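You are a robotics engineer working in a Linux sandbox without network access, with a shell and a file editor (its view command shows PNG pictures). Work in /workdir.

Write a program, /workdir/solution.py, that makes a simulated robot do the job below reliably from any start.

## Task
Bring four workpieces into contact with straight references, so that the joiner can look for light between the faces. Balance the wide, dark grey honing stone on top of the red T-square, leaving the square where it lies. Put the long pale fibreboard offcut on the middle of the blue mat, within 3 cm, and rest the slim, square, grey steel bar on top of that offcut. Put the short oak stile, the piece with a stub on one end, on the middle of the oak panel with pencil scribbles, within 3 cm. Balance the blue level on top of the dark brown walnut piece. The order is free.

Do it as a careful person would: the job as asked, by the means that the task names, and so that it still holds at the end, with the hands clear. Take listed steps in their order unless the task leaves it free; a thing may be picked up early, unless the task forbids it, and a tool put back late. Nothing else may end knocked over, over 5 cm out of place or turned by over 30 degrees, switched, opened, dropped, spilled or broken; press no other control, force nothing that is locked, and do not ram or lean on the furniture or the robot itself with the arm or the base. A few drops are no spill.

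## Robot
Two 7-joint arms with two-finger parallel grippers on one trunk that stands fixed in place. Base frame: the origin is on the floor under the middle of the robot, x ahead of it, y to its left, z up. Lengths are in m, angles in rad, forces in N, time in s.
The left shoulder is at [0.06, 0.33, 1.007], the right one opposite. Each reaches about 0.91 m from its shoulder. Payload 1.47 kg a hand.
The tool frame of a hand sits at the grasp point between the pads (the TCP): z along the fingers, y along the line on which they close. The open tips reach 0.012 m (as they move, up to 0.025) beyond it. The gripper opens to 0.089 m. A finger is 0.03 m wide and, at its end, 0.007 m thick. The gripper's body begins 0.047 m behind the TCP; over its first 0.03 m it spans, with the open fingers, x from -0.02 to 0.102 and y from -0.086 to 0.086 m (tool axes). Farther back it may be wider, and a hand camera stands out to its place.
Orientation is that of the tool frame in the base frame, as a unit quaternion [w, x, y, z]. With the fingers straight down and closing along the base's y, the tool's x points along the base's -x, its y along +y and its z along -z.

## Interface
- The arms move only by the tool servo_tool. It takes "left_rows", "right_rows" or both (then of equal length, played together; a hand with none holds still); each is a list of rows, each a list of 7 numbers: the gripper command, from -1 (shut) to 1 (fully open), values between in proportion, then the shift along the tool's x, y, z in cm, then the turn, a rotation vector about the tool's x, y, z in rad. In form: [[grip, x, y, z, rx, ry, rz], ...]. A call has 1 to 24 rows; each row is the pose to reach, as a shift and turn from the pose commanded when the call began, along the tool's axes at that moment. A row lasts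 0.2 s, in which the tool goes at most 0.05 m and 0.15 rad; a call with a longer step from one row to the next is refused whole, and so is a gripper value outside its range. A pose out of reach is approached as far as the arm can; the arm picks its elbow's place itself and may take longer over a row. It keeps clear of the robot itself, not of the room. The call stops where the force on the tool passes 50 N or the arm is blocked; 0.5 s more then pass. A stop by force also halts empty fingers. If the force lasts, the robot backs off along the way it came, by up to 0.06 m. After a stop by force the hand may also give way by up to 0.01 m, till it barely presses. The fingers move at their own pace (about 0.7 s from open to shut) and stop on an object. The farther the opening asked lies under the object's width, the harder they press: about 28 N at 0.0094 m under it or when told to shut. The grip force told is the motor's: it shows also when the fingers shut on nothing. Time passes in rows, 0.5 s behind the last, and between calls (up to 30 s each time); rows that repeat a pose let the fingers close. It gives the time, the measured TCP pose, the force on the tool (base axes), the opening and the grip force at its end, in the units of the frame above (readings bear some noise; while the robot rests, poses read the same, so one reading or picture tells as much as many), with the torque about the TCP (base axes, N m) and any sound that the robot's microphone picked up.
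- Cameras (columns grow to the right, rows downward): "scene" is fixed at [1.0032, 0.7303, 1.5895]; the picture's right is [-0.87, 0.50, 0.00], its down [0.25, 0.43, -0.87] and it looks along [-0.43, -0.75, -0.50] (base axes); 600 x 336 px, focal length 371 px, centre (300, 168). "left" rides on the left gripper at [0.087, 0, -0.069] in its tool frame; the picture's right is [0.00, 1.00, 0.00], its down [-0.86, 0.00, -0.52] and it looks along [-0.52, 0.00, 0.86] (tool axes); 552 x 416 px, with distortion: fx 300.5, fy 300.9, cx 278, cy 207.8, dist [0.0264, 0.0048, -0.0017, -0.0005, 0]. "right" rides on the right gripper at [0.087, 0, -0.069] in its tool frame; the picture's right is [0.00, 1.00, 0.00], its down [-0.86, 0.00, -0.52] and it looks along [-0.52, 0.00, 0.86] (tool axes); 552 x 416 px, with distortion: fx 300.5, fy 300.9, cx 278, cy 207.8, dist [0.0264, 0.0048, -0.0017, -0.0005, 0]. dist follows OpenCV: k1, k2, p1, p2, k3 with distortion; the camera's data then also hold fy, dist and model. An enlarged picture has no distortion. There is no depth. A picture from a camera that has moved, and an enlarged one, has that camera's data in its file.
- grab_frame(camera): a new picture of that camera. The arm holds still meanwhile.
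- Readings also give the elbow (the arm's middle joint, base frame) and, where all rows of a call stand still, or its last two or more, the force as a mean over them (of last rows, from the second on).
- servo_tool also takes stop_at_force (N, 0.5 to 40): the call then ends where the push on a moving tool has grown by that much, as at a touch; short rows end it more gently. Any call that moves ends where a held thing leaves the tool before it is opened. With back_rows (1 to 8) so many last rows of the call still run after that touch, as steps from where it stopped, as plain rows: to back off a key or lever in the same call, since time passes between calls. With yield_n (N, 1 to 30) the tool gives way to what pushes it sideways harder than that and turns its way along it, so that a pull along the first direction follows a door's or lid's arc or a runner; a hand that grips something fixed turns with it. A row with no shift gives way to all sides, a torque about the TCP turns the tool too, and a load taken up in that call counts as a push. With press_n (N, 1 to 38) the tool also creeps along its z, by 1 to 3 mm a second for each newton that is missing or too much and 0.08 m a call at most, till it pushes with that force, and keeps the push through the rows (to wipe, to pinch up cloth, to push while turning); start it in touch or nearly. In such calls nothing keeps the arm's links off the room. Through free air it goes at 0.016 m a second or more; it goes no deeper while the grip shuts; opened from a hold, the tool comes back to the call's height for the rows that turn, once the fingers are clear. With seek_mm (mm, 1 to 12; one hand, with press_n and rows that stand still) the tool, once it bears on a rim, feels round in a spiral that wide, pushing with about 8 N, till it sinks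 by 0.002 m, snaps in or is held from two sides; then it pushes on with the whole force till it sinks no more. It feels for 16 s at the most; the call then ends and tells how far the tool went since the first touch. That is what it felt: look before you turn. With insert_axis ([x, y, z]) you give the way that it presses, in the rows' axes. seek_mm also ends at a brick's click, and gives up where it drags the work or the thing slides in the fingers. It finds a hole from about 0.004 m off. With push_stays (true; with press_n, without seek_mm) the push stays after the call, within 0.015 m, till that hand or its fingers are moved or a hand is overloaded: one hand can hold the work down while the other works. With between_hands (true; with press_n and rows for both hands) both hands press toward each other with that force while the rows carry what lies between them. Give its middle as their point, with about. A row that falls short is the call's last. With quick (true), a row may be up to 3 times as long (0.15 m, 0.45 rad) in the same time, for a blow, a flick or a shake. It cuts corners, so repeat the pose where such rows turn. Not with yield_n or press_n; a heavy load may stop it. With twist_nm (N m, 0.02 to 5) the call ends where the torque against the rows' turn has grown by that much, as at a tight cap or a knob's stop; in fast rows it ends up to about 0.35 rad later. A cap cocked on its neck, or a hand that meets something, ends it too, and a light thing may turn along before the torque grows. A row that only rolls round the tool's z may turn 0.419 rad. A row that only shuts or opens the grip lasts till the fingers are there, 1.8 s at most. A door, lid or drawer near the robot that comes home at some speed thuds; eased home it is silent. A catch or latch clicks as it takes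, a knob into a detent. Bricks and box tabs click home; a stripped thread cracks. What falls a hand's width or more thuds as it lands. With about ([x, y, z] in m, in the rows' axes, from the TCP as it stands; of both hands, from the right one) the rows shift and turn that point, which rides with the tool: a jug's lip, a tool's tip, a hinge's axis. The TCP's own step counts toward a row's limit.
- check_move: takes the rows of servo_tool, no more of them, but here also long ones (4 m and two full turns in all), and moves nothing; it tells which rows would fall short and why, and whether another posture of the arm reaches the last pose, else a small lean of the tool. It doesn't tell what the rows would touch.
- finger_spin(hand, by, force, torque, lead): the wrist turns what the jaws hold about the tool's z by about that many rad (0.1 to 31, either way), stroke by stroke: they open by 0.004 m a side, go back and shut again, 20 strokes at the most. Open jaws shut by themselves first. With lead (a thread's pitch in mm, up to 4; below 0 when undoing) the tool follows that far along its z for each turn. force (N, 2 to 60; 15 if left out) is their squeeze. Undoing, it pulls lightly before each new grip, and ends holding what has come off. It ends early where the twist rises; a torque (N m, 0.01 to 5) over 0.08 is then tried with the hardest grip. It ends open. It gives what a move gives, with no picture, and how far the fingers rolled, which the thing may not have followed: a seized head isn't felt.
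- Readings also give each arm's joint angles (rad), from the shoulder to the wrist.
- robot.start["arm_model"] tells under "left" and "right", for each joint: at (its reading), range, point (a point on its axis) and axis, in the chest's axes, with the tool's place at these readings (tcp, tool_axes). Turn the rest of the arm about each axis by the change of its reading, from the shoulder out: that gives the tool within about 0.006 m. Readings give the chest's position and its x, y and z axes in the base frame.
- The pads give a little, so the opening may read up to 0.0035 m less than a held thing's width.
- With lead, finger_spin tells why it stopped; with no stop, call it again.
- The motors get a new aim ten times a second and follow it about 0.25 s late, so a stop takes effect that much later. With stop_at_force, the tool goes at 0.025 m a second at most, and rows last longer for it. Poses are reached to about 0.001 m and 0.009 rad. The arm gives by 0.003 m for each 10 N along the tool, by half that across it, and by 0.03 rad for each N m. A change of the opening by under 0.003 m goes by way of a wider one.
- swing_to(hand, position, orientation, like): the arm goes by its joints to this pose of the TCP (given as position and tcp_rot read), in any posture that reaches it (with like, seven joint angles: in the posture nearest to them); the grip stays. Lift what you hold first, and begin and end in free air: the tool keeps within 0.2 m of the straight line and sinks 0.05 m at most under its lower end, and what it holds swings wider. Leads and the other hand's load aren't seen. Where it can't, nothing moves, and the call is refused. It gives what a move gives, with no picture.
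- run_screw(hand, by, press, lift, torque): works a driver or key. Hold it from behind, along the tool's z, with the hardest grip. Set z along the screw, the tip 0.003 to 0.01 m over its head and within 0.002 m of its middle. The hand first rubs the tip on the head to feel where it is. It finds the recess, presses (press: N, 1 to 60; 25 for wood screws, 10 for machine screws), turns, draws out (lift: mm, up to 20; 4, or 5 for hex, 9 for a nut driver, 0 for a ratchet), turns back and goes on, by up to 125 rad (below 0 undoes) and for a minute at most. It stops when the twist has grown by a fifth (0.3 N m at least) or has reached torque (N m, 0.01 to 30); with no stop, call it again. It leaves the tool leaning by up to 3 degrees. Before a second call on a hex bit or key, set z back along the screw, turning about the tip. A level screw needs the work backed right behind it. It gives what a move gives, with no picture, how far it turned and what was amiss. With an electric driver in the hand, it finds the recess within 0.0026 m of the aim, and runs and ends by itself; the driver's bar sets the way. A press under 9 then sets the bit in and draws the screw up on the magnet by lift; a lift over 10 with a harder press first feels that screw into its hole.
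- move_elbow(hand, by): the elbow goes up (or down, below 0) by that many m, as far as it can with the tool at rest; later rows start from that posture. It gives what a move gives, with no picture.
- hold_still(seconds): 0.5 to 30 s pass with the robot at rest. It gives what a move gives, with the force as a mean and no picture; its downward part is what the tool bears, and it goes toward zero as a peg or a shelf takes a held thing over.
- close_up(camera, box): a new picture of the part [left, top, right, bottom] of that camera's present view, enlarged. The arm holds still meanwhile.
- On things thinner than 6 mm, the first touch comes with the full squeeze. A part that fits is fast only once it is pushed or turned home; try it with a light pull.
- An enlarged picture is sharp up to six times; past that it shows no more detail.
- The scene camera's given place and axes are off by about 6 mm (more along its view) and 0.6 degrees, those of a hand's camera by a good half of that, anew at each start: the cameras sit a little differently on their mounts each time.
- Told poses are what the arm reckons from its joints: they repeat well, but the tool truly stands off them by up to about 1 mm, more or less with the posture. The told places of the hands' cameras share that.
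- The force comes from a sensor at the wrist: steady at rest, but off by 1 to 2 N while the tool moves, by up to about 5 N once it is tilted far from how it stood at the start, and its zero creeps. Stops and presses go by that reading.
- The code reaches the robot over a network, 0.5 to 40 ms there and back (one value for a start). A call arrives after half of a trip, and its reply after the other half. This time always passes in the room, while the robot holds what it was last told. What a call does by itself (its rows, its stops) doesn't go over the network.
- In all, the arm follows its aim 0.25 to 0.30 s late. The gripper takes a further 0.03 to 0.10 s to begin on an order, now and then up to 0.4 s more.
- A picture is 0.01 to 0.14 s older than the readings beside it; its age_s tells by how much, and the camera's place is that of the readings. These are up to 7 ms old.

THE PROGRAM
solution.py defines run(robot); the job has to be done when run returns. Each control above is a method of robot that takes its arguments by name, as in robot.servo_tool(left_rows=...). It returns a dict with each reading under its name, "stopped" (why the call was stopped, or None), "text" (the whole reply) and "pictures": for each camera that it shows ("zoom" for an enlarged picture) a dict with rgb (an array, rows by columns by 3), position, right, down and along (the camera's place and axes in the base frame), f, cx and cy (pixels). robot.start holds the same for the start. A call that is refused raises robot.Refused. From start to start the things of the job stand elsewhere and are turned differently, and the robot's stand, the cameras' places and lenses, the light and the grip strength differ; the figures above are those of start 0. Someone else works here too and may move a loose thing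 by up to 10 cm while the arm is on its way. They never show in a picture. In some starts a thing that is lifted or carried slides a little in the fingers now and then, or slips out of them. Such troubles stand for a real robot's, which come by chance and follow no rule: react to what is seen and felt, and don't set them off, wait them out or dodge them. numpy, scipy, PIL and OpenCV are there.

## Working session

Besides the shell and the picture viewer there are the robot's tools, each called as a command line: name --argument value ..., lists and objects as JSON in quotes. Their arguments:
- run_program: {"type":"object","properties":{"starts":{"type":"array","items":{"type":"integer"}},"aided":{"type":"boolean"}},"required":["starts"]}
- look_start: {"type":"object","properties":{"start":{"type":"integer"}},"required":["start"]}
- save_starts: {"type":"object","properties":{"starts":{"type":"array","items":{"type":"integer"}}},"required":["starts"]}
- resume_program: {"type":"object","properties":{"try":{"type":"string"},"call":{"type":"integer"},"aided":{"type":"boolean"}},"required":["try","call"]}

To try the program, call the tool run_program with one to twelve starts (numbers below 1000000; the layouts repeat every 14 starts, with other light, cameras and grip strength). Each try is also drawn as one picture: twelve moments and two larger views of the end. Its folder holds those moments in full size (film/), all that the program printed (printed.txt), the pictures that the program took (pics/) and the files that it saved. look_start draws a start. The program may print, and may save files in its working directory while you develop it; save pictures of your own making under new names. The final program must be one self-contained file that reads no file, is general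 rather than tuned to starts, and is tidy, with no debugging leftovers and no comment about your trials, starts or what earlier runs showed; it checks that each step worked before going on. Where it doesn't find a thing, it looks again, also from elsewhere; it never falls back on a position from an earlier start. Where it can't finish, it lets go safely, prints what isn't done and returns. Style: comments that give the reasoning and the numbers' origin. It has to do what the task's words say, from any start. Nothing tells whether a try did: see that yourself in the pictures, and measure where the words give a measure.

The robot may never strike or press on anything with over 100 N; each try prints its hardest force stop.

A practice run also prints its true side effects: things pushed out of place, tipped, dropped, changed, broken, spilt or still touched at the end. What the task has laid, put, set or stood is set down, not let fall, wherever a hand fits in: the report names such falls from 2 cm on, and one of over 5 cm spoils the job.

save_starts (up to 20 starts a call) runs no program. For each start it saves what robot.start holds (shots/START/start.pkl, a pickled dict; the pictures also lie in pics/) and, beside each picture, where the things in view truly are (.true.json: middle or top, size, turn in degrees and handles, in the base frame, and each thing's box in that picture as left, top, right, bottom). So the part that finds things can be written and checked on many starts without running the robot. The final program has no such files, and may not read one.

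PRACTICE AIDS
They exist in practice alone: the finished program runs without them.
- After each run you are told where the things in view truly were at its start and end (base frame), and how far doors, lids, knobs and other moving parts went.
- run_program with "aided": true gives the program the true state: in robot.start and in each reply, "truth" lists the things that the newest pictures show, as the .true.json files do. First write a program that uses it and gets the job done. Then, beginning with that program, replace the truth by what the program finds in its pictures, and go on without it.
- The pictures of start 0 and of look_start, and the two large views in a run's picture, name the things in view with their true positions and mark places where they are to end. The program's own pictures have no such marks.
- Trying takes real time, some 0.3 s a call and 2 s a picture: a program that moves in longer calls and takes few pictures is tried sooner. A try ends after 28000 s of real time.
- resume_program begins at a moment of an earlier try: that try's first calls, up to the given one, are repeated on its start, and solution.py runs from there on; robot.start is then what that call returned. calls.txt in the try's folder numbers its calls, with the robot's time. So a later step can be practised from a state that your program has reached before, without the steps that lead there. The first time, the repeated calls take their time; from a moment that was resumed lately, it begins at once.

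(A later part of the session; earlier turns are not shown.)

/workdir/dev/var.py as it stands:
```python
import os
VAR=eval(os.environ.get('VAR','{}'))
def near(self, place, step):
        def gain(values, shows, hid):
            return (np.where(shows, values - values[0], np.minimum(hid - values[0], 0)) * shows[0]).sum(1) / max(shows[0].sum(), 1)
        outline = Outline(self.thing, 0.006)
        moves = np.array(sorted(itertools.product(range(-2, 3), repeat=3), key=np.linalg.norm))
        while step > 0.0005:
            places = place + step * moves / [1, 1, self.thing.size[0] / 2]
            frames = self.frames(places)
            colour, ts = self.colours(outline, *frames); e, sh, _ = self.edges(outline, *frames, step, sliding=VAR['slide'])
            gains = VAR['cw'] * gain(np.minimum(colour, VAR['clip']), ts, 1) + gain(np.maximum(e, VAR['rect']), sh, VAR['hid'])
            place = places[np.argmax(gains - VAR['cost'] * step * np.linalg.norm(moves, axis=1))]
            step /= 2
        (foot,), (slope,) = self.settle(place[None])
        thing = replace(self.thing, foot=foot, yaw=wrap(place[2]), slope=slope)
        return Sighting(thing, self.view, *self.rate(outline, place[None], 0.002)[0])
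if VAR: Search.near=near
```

```bash
cd /workdir && cat src/c_bench* src/d_plan*
```

```text
# Two thirds of the 3 cm that the task allows, and of the blade's half width.
TOLERANCE = 0.02


class Bench:
    """What lies where."""

    def __init__(self, hands):
        self.hands = hands
        self.cameras = {hand: Camera(hand) for hand in hands}
        self.area = np.zeros(GRID_SHAPE, np.uint8)  # 1 in the cells of its top
        self.order = list(SIZES)    # a thing can lie only on those before it
        self.things = {}            # as last seen or handled
        self.sightings = {}         # of the last survey

    def survey(self):
        """Find all things afresh; those that do not show, from other lookouts too."""
        self.sightings = {}
        self.look()
        for heading in rad([30, -30]):
            if not self.shows(*SIZES):
                for hand in self.hands:
                    hand.travel(replace(hand.lookout, heading=heading).shifted(0.1 * direction(heading)))
                self.look()
                for hand in self.hands:
                    hand.go_to_lookout()

    def look(self):
        views = [camera.view() for camera in self.cameras.values()]
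        bare = np.any([view.sample(view.likeness("bench") * view.clear, view.project(GRID)) > 0.5
                       for view in views], 0)
        # Patches under 9 cells wide are rails and specks, not the top.
        bare = cv2.morphologyEx(np.uint8(bare), cv2.MORPH_OPEN, np.ones((9, 9)))
        if bare.any():
            cv2.fillConvexPoly(self.area, cv2.convexHull(cv2.findNonZero(bare)), 1)
        for name in self.order:
            sighting = self.sightings.get(name) or self.find(name, views)
            if sighting:
                self.sightings[name], self.things[name] = sighting, sighting.thing

    def find(self, name, views):
        known = self.things.get(name)
        model = known or Thing(name, SIZES[name], np.zeros(3), 0.0)
        base = self.sightings.get(BASE_OF.get(name))

        def rank(sighting):
            # Two full views score within about 0.1 of each other. Of them, that of
            # the base's camera is best, whose errors cancel between the two things,
            # and else the nearer one. A hidden stub is taken to point as before.
            same_camera = bool(base and sighting.view.camera is base.view.camera)
            same_way = bool(known and np.cos(sighting.thing.yaw - known.yaw) > 0)
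            distance = np.linalg.norm(sighting.thing.foot - sighting.view.position)
            return sighting.score + 0.15 * same_camera + 0.05 * same_way - 0.4 * distance

        searches = [self.search(view, model) for view in views]
        expected = [max((s.near(known.place, 0.004) for s in searches), key=rank)] if known else []
        found = sorted(expected + [f for s in searches for f in s.within(self.area)], key=rank)[::-1]
        if found and found[0].sure and name != "stile":     # whose stub spans but a few pixels
            return found[0]
        # Doubtful spots are enlarged. A piece that slipped may have rolled over.
        for doubt in expected + found[:3]:
            view = doubt.view.camera.close_up(doubt.view, doubt.thing.top, model.size[0] / 2 + 0.08)
            nearby = np.linalg.norm(GRID - doubt.thing.foot, axis=-1) < 0.07
            fits = []
            for shape in [model, model.on_its_side()] if name in BASE_OF else [model]:
                search = self.search(view, shape)
                fits += [search.near(doubt.thing.place, 0.004)] + search.within(nearby)
            best = max(fits, key=rank)
            # Enlarged, the things score 0.39 or more and their look-alikes under 0.25.
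            if best.credible and best.score > 0.33:
                return best
        return None

    def search(self, view, thing):
        rank = self.order.index(thing.name)
        under, over = ([self.things[name] for name in names if name in self.things]
                       for names in (self.order[:rank], self.order[rank + 1:]))
        return Search(view, thing, under if thing.name in BASE_OF else [], over)

    def sight(self, hand, thing, step):
        """Look from where the hand stands for a thing at about that place."""
        return self.search(self.cameras[hand].view(), thing).near(thing.place, step)

    def note_handled(self, piece):
        self.things[piece.name] = piece
        self.order.sort(key=lambda name: name == piece.name)

    def shows(self, *names):
        return all(name in self.sightings for name in names)

    def fault(self, name):
        """What the last survey showed to be amiss with that piece, or None."""
        base = BASE_OF[name]
        if not self.shows(name, base):
            return f"the {base if self.shows(name) else name} was not found"
        piece = self.things[name]
        off = piece.middle - self.things[base].spot_for(piece)
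        if abs(off[2]) > 0.002 or abs(piece.slope) > 0.01:
            return f"it does not lie flat on the {base}"
        if np.linalg.norm(off) > TOLERANCE:
            return f"it lies {100 * np.linalg.norm(off):.1f} cm from the middle of the {base}"
        return None

    def others(self, piece):
        return [thing for thing in self.things.values() if thing.name != piece.name]

    def room(self, piece, points):
        """From the points to the nearest thing other than that piece."""
        return min((thing.distance(points) for thing in self.others(piece)), default=np.inf)

    def laden(self, piece):
        """Whether something lies on the piece, and not just beside it."""
        length, width, height = piece.size
        spine = piece.to_base(np.linspace([-0.4 * length, 0, height], [0.4 * length, 0, height], 15))
        return self.room(piece, spine) < min(width / 2, height) - 0.005

    def bears(self, piece):
        """Whether the piece would lie among the references, its middle 0.06 inside the edges."""
        around = piece.foot + box_points((-0.06, -0.06, 0.0), (0.06, 0.06, 0.0), 1.0)
        return self.area[cell_of(around)].all() and self.beyond(piece.points(1.0)) < 0.02

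    def beyond(self, points):
        """How far the points reach along the bench past the references. Tools that
        have no model lie out there, the tall ones from 0.2 on."""
        ends = np.vstack([thing.points(1.0) for thing in self.things.values()])[:, 1]
        return max(points[:, 1].max() - ends.max(), ends.min() - points[:, 1].min())


# -------------------------------------------------------------------- planning

TIP_GAP = 0.003     # under the fingertips; the tool truly stands up to 1 mm off
HOVER = 0.02        # under a carried piece: room for it to sag, yet a short fall if it slips
WRIST_RADIUS = 0.05
MAX_TRIES = 10      # for each piece


@dataclass(frozen=True, eq=False)
class Grip:
    """How a hand sits on a piece."""
    hand: Hand
    sense: int      # 1 if it heads along the piece's x, else -1
    lean: float
    back: float     # how far the TCP is behind the middle of the piece's main box
    raised: float   # how much higher than it need be
    opening: float  # before and after
    lifts: bool     # if not, it only serves to slide the piece

    def pose_for(self, piece):
        # The lowest corner of the pads is 0.016 from the tool's axis.
        lowest = tip_reach(piece.size[1]) * np.cos(self.lean) + 0.016 * np.sin(self.lean)
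        point = piece.to_base(np.array([-self.sense * self.back, 0.0, TIP_GAP + self.raised + lowest]))
        return Pose(point, wrap(piece.yaw + np.arccos(self.sense)), self.lean + self.sense * piece.slope)

    def strain(self, piece):
        """A cost that grows as the arm nears full stretch, with the piece lifted,
        and as the wrist bends aside; infinite past what the joints allow."""
        pose = self.pose_for(piece)
        slack = self.hand.slack(pose.shifted(HOVER * UP))
        twist = abs(pose.heading - self.hand.bearing(pose.point))
        if slack < MIN_SLACK or twist > rad(140) or abs(pose.heading) > rad(165):
            return np.inf
        return 30 * max(0.0, 0.04 - slack) + 0.15 * twist ** 2 * (0.5 + self.lean)

    def fits(self, bench, piece):
        """Whether the hand, open or shut on the piece, stays 2 mm clear of all else."""
        pose = self.pose_for(piece)
        hand = np.vstack(hand_solids(pose, self.opening) + hand_solids(pose, piece.size[1]))
        wrist = np.vstack([(self.hand.wrist(p), p.point - WRIST_BACK * p.axes[:, 2])
                           for p in (pose, self.hand.viewpoint(pose))])
        return (bench.beyond(wrist) < 0.19 - WRIST_RADIUS
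                and all(min(points[:, 2].min() - BENCH_Z, bench.room(piece, points)) > radius + 0.002
                        for points, radius in ((hand, 0.0), (wrist, WRIST_RADIUS))))


@dataclass(frozen=True, eq=False)
class Plan:
    grip: Grip
    piece: Thing
    placed: Thing   # the piece as it is to lie
    base: Thing     # None if it only goes to another place on the bench


def grips(bench, piece):
    """All grips with their costs. Best is upright, in the middle, deep and wide open."""
    leans, backs = np.arange(0, 51, 10), {0.0: 0.0, 0.015: 1.5, -0.015: 1.5}
    if piece.name == "stile":
        # The panel is far off, and the stile light enough to be held by its end.
        # Past 60 degrees the wrist would come down on the bench.
        leans, backs = np.r_[leans, 55, 60], {0.0: 0.0, 0.01: 0.1, 0.02: 0.3, 0.03: 0.6, 0.04: 3.0}
    for hand, sense, lean, back, raised, spare in itertools.product(
            bench.hands, (1, -1), rad(leans), backs, (0.0, 0.008), (0.032, 0.014)):
        grip = Grip(hand, sense, lean, back, raised, min(piece.size[1] + spare, FULL_OPENING), True)
        yield grip, lean ** 2 + backs[back] + 2 * (raised > 0) + (spare < 0.03)


def pinches(bench, piece):
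    """Grips for a piece that is hemmed in: anywhere along it, and as little as 7 mm deep."""
    length, width, height = piece.size
    for hand, sense, lean, back, raised in itertools.product(
            bench.hands, (1, -1), rad(np.arange(0, 51, 10)),
            np.linspace(-0.5, 0.5, 9) * length, (0.0, height - TIP_GAP - 0.007)):
        grip = Grip(hand, sense, lean, back, raised, width + 0.014, False)
        yield grip, lean ** 2 + 20 * abs(back) + 2 * (raised > 0)


def places_on(bench, piece, base):
    """Ways to lay a piece on its base, with their costs. Best is centred and in line."""
    spots = [(base.top, 0.0)]
    if base.name == "square":   # with the stock counted, its middle is 0.025 along the blade
        spots = [(base.top + (0.025 + by) * direction(base.yaw), 10 * abs(by))
                 for by in np.linspace(-0.1, 0.1, 5)]
    # The narrow pieces bear far better in line; for the others it is only neater.
    askew = {"level": 2.0, "bar": 2.0, "stile": 0.0}.get(piece.name, 0.4)
    places = [(piece.laid(spot, base.yaw + turn), cost + askew * abs(np.sin(turn)))
              for spot, cost in spots for turn in rad(np.arange(0, 360, 15))]
    if base.name == "panel":
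        # At a stretch: straight out from the shoulder, and short, to be pushed on.
        for hand, turn, short in itertools.product(bench.hands, (0, np.pi), np.arange(0, 0.081, 0.005)):
            out = hand.bearing(base.top)
            cost = np.interp(short, [0.0, 0.055, 0.08], [0.0, 3.0, 13.0])
            places.append((piece.laid(base.top - short * direction(out), out + turn), cost))
    if base.name == "mat" and bench.shows("bar"):
        # The offcut should point so that the bar can be laid along it.
        bar = bench.things["bar"]
        easy = [grip for grip, cost in grips(bench, bar) if cost + grip.strain(bar) < 1.5]
        places = [(placed, cost + min([2.0] + [grip.strain(bar.laid(placed.top, placed.yaw + turn))
                                               for grip in easy for turn in (0, np.pi)]))
                  for placed, cost in places]
    others = [thing for thing in bench.others(piece) if thing is not base]
    return [(placed, cost) for placed, cost in places
            if all(thing.distance(placed.points()) > 0.008 for thing in others)]


def awkwardness(bench, piece):
    """How far a piece lies from where the arm nearest to its base works at ease."""
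    base = bench.things.get(BASE_OF[piece.name], piece)
    hand = min(bench.hands, key=lambda h: np.linalg.norm(base.foot - h.shoulder))
    return np.linalg.norm(hand.shoulder + 0.5 * direction(hand.bearing(base.foot)) - piece.foot)


def free_places(bench, piece):
    """Places on the bare bench, 0.03 clear of other things; the handier the cheaper."""
    spots = GRID[::10, ::10][bench.area[::10, ::10] > 0]
    places = (piece.laid(spot, yaw) for spot, yaw in itertools.product(spots, rad([0, 90, 180, 270])))
    return [(placed, 20 * awkwardness(bench, placed)) for placed in places
            if bench.bears(placed) and bench.room(piece, placed.points()) > 0.03]


def shifted_places(bench, piece):
    """Places 0.04 off, to which a piece can slide and where it has more room."""
    def room(by):
        # Only what stands higher than its underside is in its way.
        points = replace(piece, foot=piece.foot + by).points()
        return min((thing.distance(points) for thing in bench.others(piece)
                    if thing.top[2] > piece.foot[2] + 0.002), default=np.inf)

    shifts = [0.04 * direction(piece.yaw + turn) for turn in rad(np.arange(0, 360, 45))]
    places = [(replace(piece, foot=piece.foot + by), -100 * room(by)) for by in shifts
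              if room(0 * by) < room(by / 2) < room(by)]
    return [(placed, cost) for placed, cost in places if bench.bears(placed)]


def carry_poses(bench, grip, piece, placed):
    """The two ends of the level way on which a piece clears all that it passes."""
    way = np.linspace(piece.foot, placed.foot, 30)
    sweep = np.linalg.norm(piece.boxes()[..., :2], axis=-1).max() + 0.025
    tops = [thing.points(1.0)[:, 2].max() for thing in bench.others(piece) if thing.distance(way) < sweep]
    droop = abs(np.sin(piece.slope)) * piece.size[0] / 2
    level = max(tops + [piece.foot[2], placed.foot[2]]) + max(HOVER, droop + HOVER / 2)
    return [grip.hand.drawn_in(grip.pose_for(p).shifted((level - p.foot[2]) * UP)) for p in (piece, placed)]


def choose(bench, piece, ways, places, tried, base=None):
    """The cheapest plan that has room for the hand and that the arm can follow."""
    if bench.laden(piece):
        return None
    options = []
    for grip, cost in ways(bench, piece):
        # What did not serve before is rather done in another way.
        cost += 0.5 * sum((old.hand, old.lean) == (grip.hand, grip.lean) for old in tried[piece.name])
        cost += grip.strain(piece)
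        if np.isfinite(cost) and grip.fits(bench, piece):
            for placed, extra in places:
                swing = abs(grip.pose_for(placed).heading - grip.pose_for(piece).heading)
                options.append((cost + extra + grip.strain(placed) + 0.2 * swing, grip, placed))
    roomy = ((grip, placed) for cost, grip, placed in sorted(options, key=lambda option: option[0])
             if np.isfinite(cost) and grip.fits(bench, placed))
    for grip, placed in itertools.islice(roomy, 100):
        hand, start = grip.hand, grip.pose_for(piece)
        lifted, arrived = carry_poses(bench, grip, piece, placed)
        if hand.can_follow([hand.pose.toward(hand.viewpoint(start), 0.5), hand.viewpoint(start), start,
                            *(lifted.toward(arrived, part) for part in np.linspace(0, 1, 5)),
                            grip.pose_for(placed)]):
            return Plan(grip, piece, placed, base)
    return None


def next_plans(bench, tried):
    """Plans, or None where there is none, in the order in which they are wanted."""
    pieces = [bench.things[name] for name in BASE_OF if bench.shows(name) and len(tried[name]) < MAX_TRIES]
    amiss = [piece for piece in pieces if bench.fault(piece.name) and bench.shows(BASE_OF[piece.name])]
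    due = [piece for piece in amiss if bench.things[BASE_OF[piece.name]] not in amiss]
    # A piece that gives trouble waits till the others have made room.
    due.sort(key=lambda piece: len(tried[piece.name]) // 3)
    for piece in due:
        base = bench.things[BASE_OF[piece.name]]
        yield choose(bench, piece, grips, places_on(bench, piece, base), tried, base)
    # What can't be done in one move: bring the piece at least 0.05 nearer to the arm
    # that reaches the base, or take away a piece that hems it in, or slide it free.
    for piece in due:
        nearer = [(placed, cost) for placed, cost in free_places(bench, piece)
                  if awkwardness(bench, placed) < awkwardness(bench, piece) - 0.05]
        yield choose(bench, piece, grips, nearer, tried)
        for other in pieces:
            if other is not piece and other.name != BASE_OF[piece.name] and other.distance(piece.points()) < 0.028:
                yield choose(bench, other, grips, free_places(bench, other), tried)
        if bench.room(piece, piece.points()) < 0.028:
            yield choose(bench, piece, pinches, shifted_places(bench, piece), tried)
```

```bash
cd /workdir && cat src/e_job* src/z_dev* src/z_drop*; cat build.sh; ls runs
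```

```text
# --------------------------------------------------------------------- the job

def spot(bench, hand, thing, step, play):
    """The thing as the hand sees it now. It has to lie where it did, within
    `play` (along, across, yaw), for someone else may have moved it."""
    sighting = bench.sight(hand, thing, step)
    now = sighting.thing
    off = np.abs([*thing.to_own(now.foot)[:2], wrap(now.yaw - thing.yaw)])
    if not sighting.credible or np.any(off > play):
        raise Setback(f"the {thing.name} is not where it was seen")
    return now


# Twice what two looks differ by: the lookout's and a near one, and two near ones.
# From right over a long piece its ends hardly show.
FROM_AFAR = dict(step=0.01, play=(0.035, 0.035, rad(12)))
FROM_NEAR = dict(step=0.006, play=(0.02, 0.007, rad(5)))


def pick(bench, grip, piece):
    """Shut the fingers on a piece; gives the piece as it lies between them."""
    hand = grip.hand
    hand.opening = grip.opening
    hand.move(hand.viewpoint(grip.pose_for(piece)))
    piece = spot(bench, hand, piece, **FROM_AFAR)
    hand.move(hand.drawn_in(replace(grip, raised=piece.size[2] + 0.012).pose_for(piece)), 0.02)
    spot(bench, hand, piece, **FROM_NEAR)
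    if hand.feel(grip.pose_for(piece), 0.005):
        raise Setback("the fingers met something on the way down")
    hand.set_opening(0.0)
    # The fingers tell better than a picture whether it has rolled over.
    for lying in (piece, piece.on_its_side()):
        if hand.holds(lying) or hand.holds_something and not grip.lifts:
            bench.note_handled(lying)
            return lying
    raise Setback(f"the fingers did not shut on the {piece.name}")


def carry(bench, grip, piece, placed):
    """Bring the piece over its place; gives it as it hangs there."""
    hand = grip.hand
    for pose, step in zip(carry_poses(bench, grip, piece, placed), (0.015, 0.025)):
        hand.move(pose, step)
        if not hand.holds(piece):
            raise Setback(f"the {piece.name} slipped out")
    return replace(placed, foot=placed.foot + hand.pose.point - grip.pose_for(placed).point)


def lower(hand, pose, piece):
    """Lower the piece till it bears, slowly within 8 mm of where it should.
    False if nothing is there."""
    if not (hand.feel(pose.shifted(0.008 * UP), 0.005) or hand.feel(pose.shifted(-0.008 * UP), 0.0015)):
        return False
    if hand.holds(piece) and hand.pose.point[2] > pose.point[2] + 0.003:
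        # A piece that has tilted in the fingers lands on one end; a push levels it.
        hand.feel(pose, 0.0015, 2 * TOUCH)
    return True


def lay_on_base(bench, grip, held, base):
    """Aim anew from close by and lower the piece. Gives the piece as it lies,
    or None if the base turns out not to be under it."""
    hand = grip.hand
    bench.note_handled(held)
    sighting = bench.sight(hand, base, 0.01)
    if sighting.colour < 0.45:
        return None
    if sighting.credible:
        # Under 0.4 of an outline fixes a thing poorly; the survey then keeps a say.
        base = replace(base, foot=base.foot + min(sighting.seen / 0.4, 1) * (sighting.thing.foot - base.foot))
    placed = held.laid(base.spot_for(held), held.yaw)
    pose = hand.drawn_in(grip.pose_for(placed))
    placed = replace(placed, foot=placed.foot + pose.point - grip.pose_for(placed).point)
    # Where the arm falls short, the weight must still come 0.01 inside the base's edge.
    if np.any(np.abs(base.to_own(placed.foot)[:2]) > np.array(base.size[:2]) / 2 - 0.01):
        return None
    hand.move(hand.drawn_in(pose.at_height(hand.pose.point[2])), 0.015)
    bench.things[base.name] = base
    return placed if lower(hand, pose, held) else None


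def push_home(bench, grip, piece, base):
    """Slide a piece that was laid short on to the middle of its base. Ahead of the
    shut fingertips it gets 0.03 farther than between them."""
    hand = grip.hand
    hand.rise()
    hand.move(hand.viewpoint(grip.pose_for(piece)))
    base, piece = (spot(bench, hand, thing, **FROM_AFAR) for thing in (base, piece))
    ahead = grip.sense * direction(piece.yaw)
    tail = ((piece.foot - piece.points(1.0)) @ ahead).max()
    # At this lean the tips meet the piece's upper edge 0.027 ahead of the TCP.
    touching = replace(grip, lean=rad(60), back=tail + 0.027, raised=0.002).pose_for(piece)
    start = touching.shifted(-0.015 * ahead)
    end = hand.drawn_in(touching.shifted(((base.top - piece.middle) @ ahead) * ahead))
    hand.set_opening(0.0)
    hand.move(start.shifted(0.04 * UP))
    bench.note_handled(replace(piece, foot=piece.foot + end.point - touching.point))
    if hand.feel(start, 0.005) or hand.feel(end, 0.003):
        raise Setback(f"the {piece.name} did not slide freely")
    hand.move(start, 0.015)


def carry_out(bench, plan):
    grip, hand = plan.grip, plan.grip.hand
    piece = pick(bench, grip, plan.piece)
    if not grip.lifts:
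        # Its other end drags, with at most the 6 N that the heaviest piece weighs.
        hand.move(hand.pose.shifted(0.004 * UP))
        if hand.feel(hand.pose.shifted(plan.placed.foot - plan.piece.foot), 0.004, TOUCH + 6):
            raise Setback(f"the {piece.name} did not slide freely")
        return
    placed = piece.laid(plan.placed.middle, plan.placed.yaw)
    held = carry(bench, grip, piece, placed)
    if plan.base:
        placed = lay_on_base(bench, grip, held, plan.base)
    elif not lower(hand, grip.pose_for(placed), piece):
        placed = None
    if not placed:
        # The one place known to be free is where the piece came from.
        carry(bench, grip, replace(held, foot=held.foot - HOVER * UP), piece)
        bench.note_handled(piece)
        raise Setback("its place was not as seen before")
    hand.set_opening(grip.opening)
    bench.note_handled(placed)
    if plan.base and piece.name == "stile":
        base = bench.things[plan.base.name]
        if np.linalg.norm(base.top - placed.middle) > TOLERANCE / 2:
            push_home(bench, grip, placed, base)


def let_go(grip):
    """Set down whatever is still between the fingers, and leave the bench."""
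    hand = grip.hand
    if hand.holds_something:
        hand.feel(hand.pose.at_height(BENCH_Z + 0.015), 0.003)
    if hand.opening != grip.opening:
        hand.set_opening(grip.opening)
    hand.rise()
    hand.go_to_lookout()


def run(robot):
    hands = [Hand(robot, side) for side in ("left", "right")]
    for hand in hands:
        hand.unfold()
    bench = Bench(hands)
    tried = {name: [] for name in BASE_OF}
    while True:
        bench.survey()
        plan = next(filter(None, next_plans(bench, tried)), None)
        if plan is None:
            break
        tried[plan.piece.name].append(plan.grip)
        try:
            carry_out(bench, plan)
        except (Setback, robot.Refused) as setback:
            print(f"Setback with the {plan.piece.name}: {setback}")
        let_go(plan.grip)
    faults = [f"the {name}: {bench.fault(name)}" for name in BASE_OF if bench.fault(name)]
    print("Not done: " + "; ".join(faults) if faults else "All pieces lie on their references.")

# ---- dev wrapper
import pickle, builtins, time, traceback
np.set_printoptions(precision=3, suppress=True, linewidth=200)
TRUE = {"honing stone": "stone", "long t-square": "square", "fibreboard offcut": "offcut", "top side of the mat": "mat",
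        "steel parallel block": "bar", "tenoned oak stile": "stile", "pencilled oak panel": "panel", "pocket level": "level", "walnut sample block": "walnut"}
def true_things(truth):
    out = {}
    for t in truth:
        n = TRUE.get(t["name"])
        if not n: continue
        c = np.array(t.get("centre", t.get("top")), float); yaw = rad(t["yaw"]) + {"stone": np.pi/2, "walnut": np.pi/2, "bar": np.pi/2, "level": np.pi/2, "stile": np.pi/2, "square": np.pi}.get(n, 0)
        c[2] -= {"mat": 0.004, "square": 0.004}.get(n, SIZES[n][2] / 2)
        if n == "stile": c -= 0.0125 * direction(yaw)
        if n == "square": c += -0.0255 * direction(yaw) - 0.033 * direction(yaw + np.pi/2)
        out[n] = Thing(n, SIZES[n], c, wrap(yaw))
    return out
def note(*a):
    with open("out.txt", "a") as f: builtins.print(*a, file=f)
def print(*a):
    note("PRINT", *a); builtins.print(str(a[0])[:110])
T, LOG, CALLS = {}, [], [0]
class Spy:
    def __init__(s, robot): s._r = robot; s.start = robot.start; s.Refused = robot.Refused
    def __getattr__(s, name):
        def call(**k):
            r = getattr(s._r, name)(**k); CALLS[0] += 1
            if name in ("grab_frame", "close_up"): T.update(true_things(r.get("truth") or []))
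            if name == "check_move" and "fall short" in r["text"]: note("     check:", r["text"][:140])
            if r.get("stopped") and "as much as was asked" not in r["stopped"]: note("     stopped:", r["stopped"][:140])
            return r
        return call
def describe(s):
    if s is None: return "NONE"
    t = T.get(s.thing.name); e = ""
    if t: e = "err %s %.1f" % (np.round(1000 * t.to_own(s.thing.foot)), np.degrees(wrap(s.thing.yaw - t.yaw, 2*np.pi if t.name in ADDED_PARTS else np.pi)))
    return "v%d %s%s %s sc %.2f col %.2f edge %.2f seen %.2f slope %.2f w %.3f %s" % (s.view.index, s.view.camera.hand.side[0], "Z" if s.view.zoom else "", s.thing.place, s.score, s.colour, s.edge, s.seen, s.thing.slope, s.thing.size[1], e)
def hook(owner, name, after):
    old = owner[name] if isinstance(owner, dict) else getattr(owner, name)
    def new(*a, **k):
        r = old(*a, **k); after(r, *a); return r
    owner.__setitem__(name, new) if isinstance(owner, dict) else setattr(owner, name, new)
def on_view(r, v, picture, camera):
    h = camera.hand; v.zoom = "dist" not in picture
    if not LOG or LOG[-1]["pic"] is not picture:
        LOG.append(dict(pic=picture, truth={n: (t.foot, t.yaw) for n, t in T.items()}, side=h.side, point=h.read("position"), axes=h.axes, width=float(h.read("grip_width"))))
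    v.index = len(LOG) - 1
def on_choose(p, bench, piece, *a):
    if p is None: return note("NOPLAN", piece.name)
    g = p.grip
    note("PLAN call", CALLS[0], piece.name, "->", p.base and p.base.name, g.hand.side, "lean %.0f back %.3f raised %.3f open %.3f pick %.0f place %.0f" % (np.degrees(g.lean), g.back, g.raised, g.opening, np.degrees(g.pose_for(p.piece).heading), np.degrees(g.pose_for(p.placed).heading)), p.placed.middle - (p.base.top if p.base else 0))
hook(View, "__init__", on_view)
hook(Bench, "find", lambda r, b, name, views: note("  find", name, describe(r)))
hook(Bench, "sight", lambda r, b, hand, thing, step: note("  sight", thing.name, describe(r), "off", np.round(1000 * thing.to_own(r.thing.foot)), "%.1f" % np.degrees(wrap(r.thing.yaw - thing.yaw))))
hook(Hand, "feel", lambda r, h, goal, *a: note("    feel", r, np.round(1000 * (h.pose.point - goal.point), 1), h.read("ft_force"), h.read("grip_width")))
hook(globals(), "choose", on_choose)
_run = run
def run(robot):
    t0 = time.process_time()
    try: _run(Spy(robot))
    except Exception: note(traceback.format_exc()); raise
    finally: pickle.dump(LOG, open("log.pkl", "wb")); note("cpu %.0f" % (time.process_time() - t0))

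# ---- dev: exercise the recovery by letting go of each piece once on the way
_carry, DROPPED = carry, {'offcut'}
def carry(bench, grip, piece, placed):
    hand = grip.hand
    if piece.name in DROPPED: return _carry(bench, grip, piece, placed)
    DROPPED.add(piece.name)
    rng = np.random.default_rng(int(abs(piece.foot[0]) * 1e7))
    a, b = carry_poses(bench, grip, piece, placed)
    left = rng.uniform(*{'stile': (0.06, 0.14), 'level': (0.04, 0.09), 'bar': (0.04, 0.09), 'stone': (0.03, 0.12)}[piece.name]); part = max(0.1, 1 - left / np.linalg.norm(a.point - b.point))
    hand.move(a, 0.015); hand.move(a.toward(b, part), 0.025)
    hand.set_opening(grip.opening)
    raise Setback("DEV %.3f" % left)
def print(*a): note("PRINT", *a); "DEV" in a[0] or builtins.print(str(a[0])[:80])
#!/bin/bash
cd /workdir
cat src/a_head.py src/c_arm.py > solution.py; echo >> solution.py
cat src/b_see.py src/c_bench.py src/d_plan.py src/e_job.py >> solution.py
cp solution.py dev/final.py
for extra in "$@"; do cat src/$extra.py >> solution.py; done
python3 -c "import ast;ast.parse(open('solution.py').read())" && wc -l solution.py
002_start0
003_start1
004_start1
005_start0
006_start1
006_start10
006_start11
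006_start12
006_start2
006_start3
006_start4
006_start5
006_start6
006_start7
006_start8
006_start9
007_start0
007_start5
007_start7
008_start19
008_start20
008_start22
008_start23
008_start24
008_start25
008_start26
008_start27
008_start29
008_start30
008_start31
008_start32
009_start30
009_start33
009_start34
009_start35
009_start37
009_start40
010_start33
010_start36
010_start38
010_start39
010_start41
010_start43
010_start44
010_start46
```

run_program --starts '[100,101,102,103]'

```text
start 100: the program ran to its end; ended at 201 s after 123 calls; force stops 0; side effects: none; picture: runs/011_start100/film.png
truly, at the start (base frame, m): honing stone middle [0.54, -0.05, 1.05], turned 20.0 degrees; long t-square middle [0.695, -0.19, 1.044], turned -90.0 degrees; fibreboard offcut middle [0.536, 0.147, 1.055], turned -90.0 degrees; top side of the mat top [0.74, 0.25, 1.044], turned -90.0 degrees; steel parallel block middle [0.565, -0.17, 1.051], turned -90.0 degrees; tenoned oak stile middle [0.522, -0.27, 1.055], turned -90.0 degrees; pencilled oak panel middle [0.933, -0.224, 1.05], turned 56.0 degrees; pocket level middle [0.58, -0.37, 1.051], turned -90.0 degrees; walnut sample block middle [0.716, -0.538, 1.052], turned -105.0 degrees
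truly, at the end (base frame, m): honing stone middle [0.728, -0.192, 1.056], turned -29.0 degrees; long t-square middle [0.695, -0.19, 1.044], turned -90.0 degrees; fibreboard offcut middle [0.742, 0.252, 1.059], turned -15.0 degrees; top side of the mat top [0.74, 0.25, 1.044], turned -90.0 degrees; steel parallel block middle [0.728, 0.257, 1.085], turned -106.0 degrees; tenoned oak stile middle [0.934, -0.227, 1.075], turned -83.0 degrees; pencilled oak panel middle [0.933, -0.224, 1.05], turned 56.0 degrees; pocket level middle [0.716, -0.54, 1.075], turned -105.0 degrees; walnut sample block middle [0.716, -0.538, 1.052], turned -105.0 degrees
Setback with the stone: stopped in row 4 (right hand): the held thing left the tool; the commanded pose is now the measured one
All pieces lie on their references.

start 101: the program ran to its end; ended at 199 s after 124 calls; force stops 0; side effects: none; picture: runs/011_start101/film.png
truly, at the start (base frame, m): honing stone middle [0.512, -0.104, 1.05], turned 8.0 degrees; long t-square middle [0.695, -0.39, 1.044], turned -90.0 degrees; fibreboard offcut middle [0.587, 0.184, 1.055], turned -90.0 degrees; top side of the mat top [0.74, 0.05, 1.044], turned -90.0 degrees; steel parallel block middle [0.565, -0.37, 1.051], turned -90.0 degrees; tenoned oak stile middle [0.522, -0.47, 1.055], turned -90.0 degrees; pencilled oak panel middle [0.949, -0.341, 1.05], turned 149.0 degrees; pocket level middle [0.58, -0.57, 1.051], turned -90.0 degrees; walnut sample block middle [0.506, -0.718, 1.052], turned -21.0 degrees; pale pencil middle [0.517, 0.31, 1.043], turned -75.0 degrees; non-slip mat middle [0.74, 0.05, 1.042], turned -90.0 degrees
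truly, at the end (base frame, m): honing stone middle [0.729, -0.387, 1.056], turned -60.0 degrees; long t-square middle [0.695, -0.39, 1.044], turned -90.0 degrees; fibreboard offcut middle [0.74, 0.044, 1.059], turned -149.0 degrees; top side of the mat top [0.74, 0.05, 1.044], turned -90.0 degrees; steel parallel block middle [0.739, 0.041, 1.085], turned -61.0 degrees; tenoned oak stile middle [0.95, -0.341, 1.075], turned -90.0 degrees; pencilled oak panel middle [0.949, -0.341, 1.05], turned 149.0 degrees; pocket level middle [0.51, -0.718, 1.075], turned 159.0 degrees; walnut sample block middle [0.506, -0.718, 1.052], turned -21.0 degrees; pale pencil middle [0.517, 0.31, 1.043], turned -75.0 degrees
Setback with the stile: the stile is not where it was seen
All pieces lie on their references.

start 102: the program ran to its end; ended at 196 s after 120 calls; force stops 0; side effects: none; picture: runs/011_start102/film.png
truly, at the start (base frame, m): honing stone middle [0.511, 0.009, 1.05], turned 29.0 degrees; long t-square middle [0.695, -0.19, 1.044], turned -90.0 degrees; fibreboard offcut middle [0.58, 0.265, 1.055], turned -90.0 degrees; top side of the mat top [0.74, 0.25, 1.044], turned -90.0 degrees; steel parallel block middle [0.565, -0.17, 1.051], turned -90.0 degrees; tenoned oak stile middle [0.522, -0.27, 1.055], turned -90.0 degrees; pencilled oak panel middle [0.958, -0.294, 1.05], turned 98.0 degrees; pocket level middle [0.58, -0.37, 1.051], turned -90.0 degrees; walnut sample block middle [0.58, -0.48, 1.052], turned -90.0 degrees
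truly, at the end (base frame, m): honing stone middle [0.729, -0.194, 1.056], turned -60.0 degrees; long t-square middle [0.695, -0.19, 1.044], turned -90.0 degrees; fibreboard offcut middle [0.74, 0.25, 1.059], turned -30.0 degrees; top side of the mat top [0.74, 0.25, 1.044], turned -90.0 degrees; steel parallel block middle [0.741, 0.25, 1.085], turned -121.0 degrees; tenoned oak stile middle [0.962, -0.296, 1.075], turned -87.0 degrees; pencilled oak panel middle [0.958, -0.294, 1.05], turned 98.0 degrees; pocket level middle [0.58, -0.48, 1.075], turned -90.0 degrees; walnut sample block middle [0.58, -0.48, 1.052], turned -90.0 degrees
Setback with the bar: the bar is not where it was seen
All pieces lie on their references.

start 103: the program ran to its end; ended at 224 s after 139 calls; force stops 0; side effects: none; picture: runs/011_start103/film.png
truly, at the start (base frame, m): honing stone middle [0.552, 0.119, 1.05], turned -1.0 degrees; long t-square middle [0.745, -0.04, 1.044], turned -90.0 degrees; fibreboard offcut middle [0.598, 0.468, 1.055], turned -90.0 degrees; top side of the mat top [0.79, 0.4, 1.044], turned -90.0 degrees; steel parallel block middle [0.615, -0.02, 1.051], turned -90.0 degrees; tenoned oak stile middle [0.573, -0.12, 1.055], turned -90.0 degrees; pencilled oak panel middle [0.986, -0.098, 1.05], turned -45.0 degrees; pocket level middle [0.63, -0.22, 1.051], turned -90.0 degrees; walnut sample block middle [0.702, -0.356, 1.052], turned -96.0 degrees
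truly, at the end (base frame, m): honing stone middle [0.78, -0.038, 1.056], turned -60.0 degrees; long t-square middle [0.745, -0.04, 1.044], turned -90.0 degrees; fibreboard offcut middle [0.791, 0.397, 1.059], turned -165.0 degrees; top side of the mat top [0.79, 0.4, 1.044], turned -90.0 degrees; steel parallel block middle [0.777, 0.395, 1.085], turned -74.0 degrees; tenoned oak stile middle [0.989, -0.096, 1.075], turned -76.0 degrees; pencilled oak panel middle [0.986, -0.098, 1.05], turned -45.0 degrees; pocket level middle [0.701, -0.355, 1.075], turned -96.0 degrees; walnut sample block middle [0.702, -0.356, 1.052], turned -96.0 degrees
All pieces lie on their references.
```

```bash
cd /workdir && for s in 33 38 41 43 44 46; do echo == $s; grep -E "PLAN|PRINT|cpu" runs/010_start$s/out.txt | cut -c1-150 | uniq -c | tail -22; done
```

```text
== 33
      1 PLAN call 59 level -> walnut right lean 20 back 0.000 raised 0.000 open 0.060 pick 0 place -6 [0. 0. 0.]
      1 PRINT Setback with the level: DEV 0.060
      1 NOPLAN level
      1 PLAN call 76 stone -> square right lean 40 back 0.000 raised 0.000 open 0.077 pick 88 place 45 [-0.     0.025  0.   ]
      1 PRINT Setback with the stone: DEV 0.053
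      1 NOPLAN level
      1 PLAN call 91 stone -> square right lean 50 back 0.000 raised 0.008 open 0.077 pick 56 place 60 [-0.     0.025  0.   ]
      1 NOPLAN level
      1 PLAN call 110 offcut -> mat left lean 30 back 0.000 raised 0.000 open 0.089 pick 90 place 15 [0. 0. 0.]
      1 NOPLAN level
      1 PLAN call 130 bar -> offcut left lean 30 back 0.000 raised 0.000 open 0.056 pick 1 place 15 [0. 0. 0.]
      1 PRINT Setback with the bar: DEV 0.070
      1 NOPLAN level
      1 NOPLAN bar
      2 NOPLAN level
      1 NOPLAN bar
      1 PLAN call 146 bar -> None left lean 10 back 0.075 raised 0.000 open 0.038 pick 12 place 12 [0.75  0.298 1.044]
      1 NOPLAN level
      1 PLAN call 162 bar -> offcut left lean 40 back 0.000 raised 0.000 open 0.056 pick 12 place 14 [0. 0. 0.]
      3 NOPLAN level
      1 PRINT Not done: the level: it does not lie flat on the walnut
      1 cpu 59
== 38
      1 PLAN call 12 stile -> panel right lean 60 back 0.020 raised 0.000 open 0.072 pick 0 place 1 [0. 0. 0.]
      1 PRINT Setback with the stile: the stile is not where it was seen
      1 PLAN call 22 stile -> panel right lean 55 back 0.030 raised 0.000 open 0.072 pick -0 place 0 [0. 0. 0.]
      1 PRINT Setback with the stile: DEV 0.095
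      1 PLAN call 38 stile -> panel right lean 60 back 0.020 raised 0.000 open 0.062 pick -6 place 0 [0. 0. 0.]
      1 PLAN call 58 level -> walnut right lean 10 back 0.000 raised 0.000 open 0.060 pick -1 place -31 [0. 0. 0.]
      1 PRINT Setback with the level: DEV 0.070
      1 PLAN call 73 level -> walnut right lean 20 back 0.000 raised 0.000 open 0.060 pick -23 place -31 [0. 0. 0.]
      1 PLAN call 92 stone -> square right lean 20 back 0.000 raised 0.000 open 0.077 pick -59 place -15 [0.    0.025 0.   ]
      1 PRINT Setback with the stone: DEV 0.099
      1 PLAN call 107 stone -> square right lean 40 back -0.015 raised 0.008 open 0.059 pick -31 place -30 [-0.     0.025  0.   ]
      1 PLAN call 127 offcut -> mat left lean 20 back 0.000 raised 0.000 open 0.089 pick -90 place -15 [0. 0. 0.]
      1 PLAN call 147 bar -> offcut left lean 40 back 0.000 raised 0.000 open 0.056 pick 0 place -15 [0. 0. 0.]
      1 PRINT Setback with the bar: DEV 0.063
      3 NOPLAN bar
      1 PRINT Not done: the bar: it does not lie flat on the offcut
      1 cpu 50
== 41
      1 PLAN call 13 stile -> panel right lean 60 back 0.020 raised 0.000 open 0.072 pick 0 place 8 [0. 0. 0.]
      1 PRINT Setback with the stile: DEV 0.088
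      1 PLAN call 30 stile -> panel right lean 55 back 0.020 raised 0.000 open 0.072 pick 8 place 8 [0. 0. 0.]
      1 PLAN call 49 level -> walnut right lean 0 back 0.000 raised 0.000 open 0.060 pick -0 place -58 [0. 0. 0.]
      1 PRINT Setback with the level: the level is not where it was seen
      1 PLAN call 59 level -> walnut right lean 10 back 0.000 raised 0.000 open 0.060 pick 0 place -58 [0. 0. 0.]
      1 PRINT Setback with the level: DEV 0.053
      1 PLAN call 74 level -> walnut right lean 20 back 0.000 raised 0.000 open 0.060 pick -36 place -58 [0. 0. 0.]
      1 PLAN call 93 stone -> square right lean 20 back 0.000 raised 0.000 open 0.077 pick -16 place -15 [-0.     0.025  0.   ]
      1 PRINT Setback with the stone: stopped in row 2 (right hand): the held thing left the tool; the commanded pose is now the measured one
      1 PLAN call 108 stone -> square right lean 30 back 0.000 raised 0.000 open 0.077 pick -16 place -15 [-0.     0.025  0.   ]
      1 PLAN call 127 offcut -> mat left lean 20 back 0.000 raised 0.008 open 0.089 pick -90 place -30 [0. 0. 0.]
      1 PLAN call 146 bar -> offcut left lean 40 back 0.000 raised 0.000 open 0.056 pick 0 place -31 [0. 0. 0.]
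      1 PRINT Setback with the bar: DEV 0.045
      3 NOPLAN bar
      1 PRINT Not done: the bar: it does not lie flat on the offcut
      1 cpu 56
== 43
      1 PLAN call 13 stile -> panel right lean 60 back 0.010 raised 0.000 open 0.072 pick 0 place 4 [0. 0. 0.]
      1 PRINT Setback with the stile: DEV 0.089
      1 PLAN call 30 stile -> panel right lean 55 back 0.020 raised 0.000 open 0.072 pick 15 place 3 [0. 0. 0.]
      1 PLAN call 49 level -> walnut right lean 0 back 0.000 raised 0.000 open 0.060 pick 1 place -4 [0. 0. 0.]
      1 PRINT Setback with the level: DEV 0.055
      1 PLAN call 65 level -> walnut right lean 10 back 0.000 raised 0.000 open 0.042 pick -0 place -3 [0. 0. 0.]
      1 PLAN call 84 stone -> square right lean 20 back 0.000 raised 0.000 open 0.077 pick 64 place 30 [-0.     0.025  0.   ]
      1 PRINT Setback with the stone: DEV 0.102
      1 NOPLAN stone
      1 PLAN call 99 offcut -> mat left lean 20 back 0.000 raised 0.000 open 0.089 pick -89 place -15 [0. 0. 0.]
      1 NOPLAN stone
      1 NOPLAN bar
      1 NOPLAN stone
      1 NOPLAN bar
      1 NOPLAN stone
      1 NOPLAN bar
      1 NOPLAN stone
      1 NOPLAN bar
      1 PRINT Not done: the stone: it does not lie flat on the square; the bar: it does not lie flat on the offcut
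      1 cpu 39
== 44
      1 PLAN call 12 stile -> panel right lean 60 back 0.020 raised 0.000 open 0.072 pick 0 place 7 [0. 0. 0.]
      1 PRINT Setback with the stile: DEV 0.102
      1 PLAN call 29 stile -> panel right lean 60 back 0.000 raised 0.008 open 0.054 pick 71 place 7 [0. 0. 0.]
      1 PLAN call 49 level -> walnut right lean 20 back 0.000 raised 0.000 open 0.060 pick 0 place -15 [0. 0. 0.]
      1 PRINT Setback with the level: DEV 0.074
      1 NOPLAN level
      1 PLAN call 66 stone -> square right lean 20 back 0.000 raised 0.000 open 0.077 pick 110 place 45 [0.    0.025 0.   ]
      1 PRINT Setback with the stone: DEV 0.073
      1 NOPLAN level
      1 PLAN call 81 stone -> square right lean 40 back 0.000 raised 0.008 open 0.077 pick 83 place 75 [-0.     0.025  0.   ]
      1 NOPLAN level
      1 PLAN call 100 offcut -> mat left lean 20 back 0.000 raised 0.000 open 0.089 pick -90 place -15 [0. 0. 0.]
      1 NOPLAN level
      1 PLAN call 119 bar -> offcut left lean 40 back 0.000 raised 0.000 open 0.056 pick 0 place -16 [0. 0. 0.]
      1 PRINT Setback with the bar: DEV 0.052
      1 NOPLAN level
      1 NOPLAN bar
      2 NOPLAN level
      2 NOPLAN bar
      1 PRINT Not done: the level: it does not lie flat on the walnut; the bar: it does not lie flat on the offcut
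      1 cpu 47
== 46
      1 PLAN call 13 stile -> panel right lean 60 back 0.020 raised 0.000 open 0.072 pick 0 place 2 [0. 0. 0.]
      1 PRINT Setback with the stile: stopped in row 8 (right hand): the held thing left the tool; the commanded pose is now the measured one
      1 PLAN call 28 stile -> panel right lean 55 back 0.030 raised 0.000 open 0.072 pick -12 place 2 [0. 0. 0.]
      1 PLAN call 48 level -> walnut right lean 0 back 0.000 raised 0.000 open 0.060 pick 0 place 0 [0. 0. 0.]
      1 PRINT Setback with the level: stopped in row 1 (right hand): the held thing left the tool; the commanded pose is now the measured one
      1 PLAN call 63 level -> walnut right lean 10 back 0.000 raised 0.000 open 0.060 pick 2 place 0 [0. 0. 0.]
      1 PLAN call 82 stone -> square right lean 20 back 0.000 raised 0.000 open 0.077 pick 118 place 31 [-0.     0.025  0.   ]
      1 PRINT Setback with the stone: DEV 0.077
      1 PLAN call 97 stone -> square right lean 30 back 0.000 raised 0.008 open 0.077 pick 81 place 61 [-0.     0.025  0.   ]
      1 PLAN call 116 offcut -> mat left lean 20 back 0.000 raised 0.000 open 0.089 pick -91 place -30 [0. 0. 0.]
      1 PLAN call 136 bar -> offcut left lean 40 back 0.000 raised 0.000 open 0.056 pick 1 place -30 [0. 0. 0.]
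      1 PRINT Setback with the bar: DEV 0.084
      3 NOPLAN bar
      1 PRINT Not done: the bar: it does not lie flat on the offcut
      1 cpu 47
```

View /workdir/runs/011_start100/film.png

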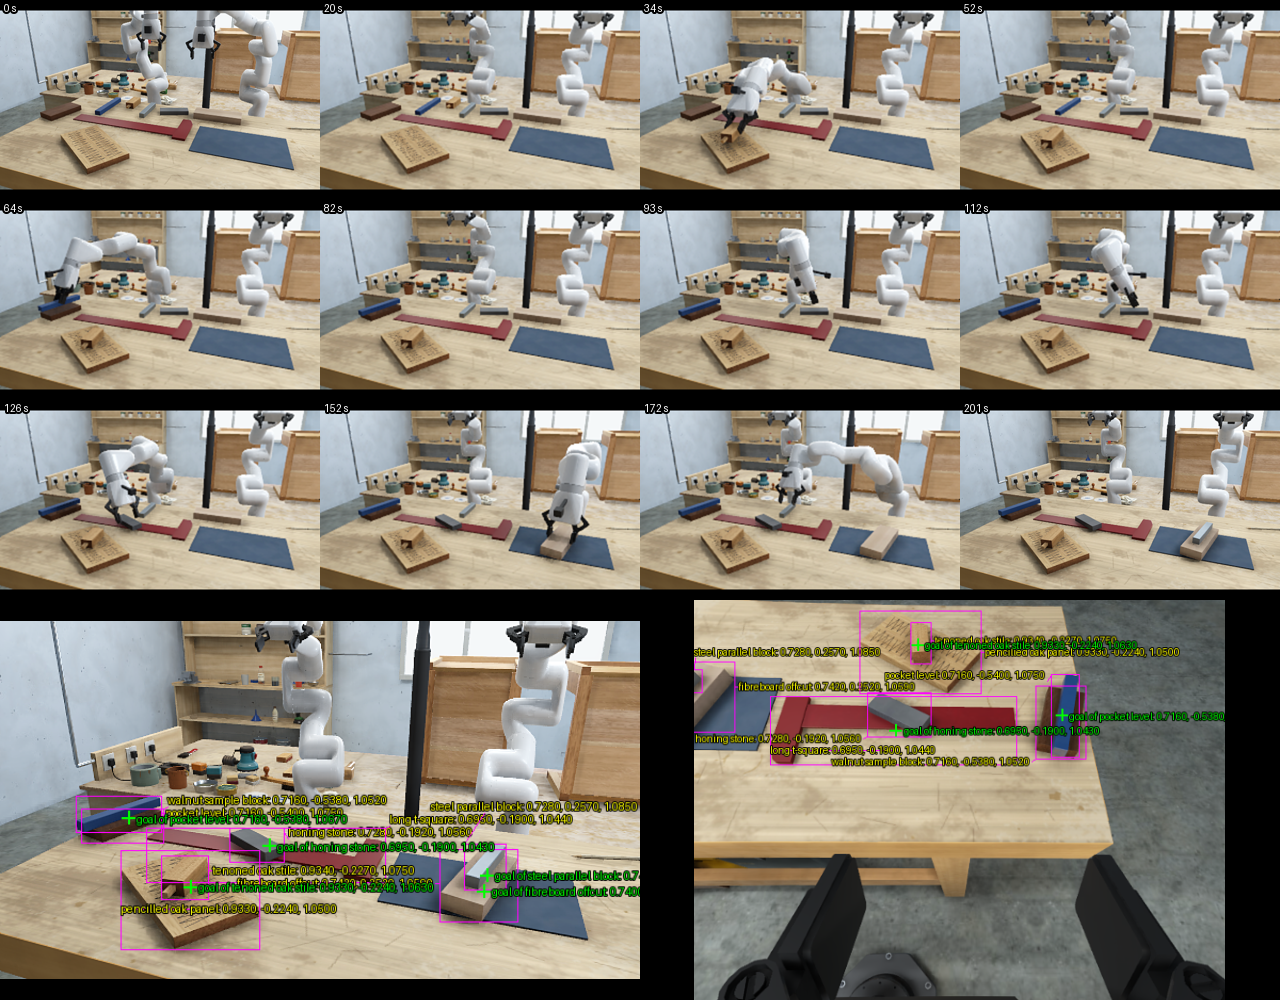

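```bash
cd /workdir && cat dev/replay.py; cat dev/ed.py; cat dev/show.py; ls dev; ls runs/011_start100 runs/010_start43
```

```text
import os,re
os.environ['OMP_NUM_THREADS']=os.environ['OPENBLAS_NUM_THREADS']='1'
exec(open('dev/common.py').read()); cv2.setNumThreads(1)
from multiprocessing import Pool
def load(d):
    L=pickle.load(open(d+'/log.pkl','rb')); cam={r['side']:mkcam(r) for r in L[:2]}
    for r in L: r['T']={n:Thing(n,SIZES[n],f,y) for n,(f,y) in r['truth'].items()}
    return L,cam
def search(v,T,n,held=None):
    names=list(SIZES); k=names.index(n)
    return Search(v,T[n],[T[m] for m in names[:k]] if k>3 else [],[T[held]] if held and held!=n else [])
exec(open('dev/var.py').read())
def sub(path, old, new):
    path = 'src/' + path + '.py'
    s = open(path).read(); assert s.count(old) == 1, (path, old, s.count(old)); open(path, 'w').write(s.replace(old, new))
import sys,pickle; sys.path.insert(0,'dev'); from mont import mont
ims=[]
for a in sys.argv[3:]:
    d,idx=a.split(':'); L=pickle.load(open(f'runs/{d}/log.pkl','rb'))
    for i in idx.split(','): ims.append(L[int(i)]['pic']['rgb'][...,::-1].copy())
print([i.shape for i in ims][:8]); mont(ims,'dev/m.png',int(sys.argv[1]),int(sys.argv[2]),int(int(sys.argv[2])*.755))
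b_see_v1.py
col.py
common.py
dist.py
ed.py
final.py
geo.py
kin.py
m.png
m0.png
m1.png
m1.py
m2.png
mont.py
mot.py
replay.py
show.py
stat.py
t_area.py
t_far.py
t_near.py
t_sight.py
t_stile.py
var.py
runs/010_start43:
calls.txt
film
film.png
log.pkl
out.txt
pics
printed.txt
solution.py

runs/011_start100:
calls.txt
film
film.png
pics
printed.txt
solution.py
```

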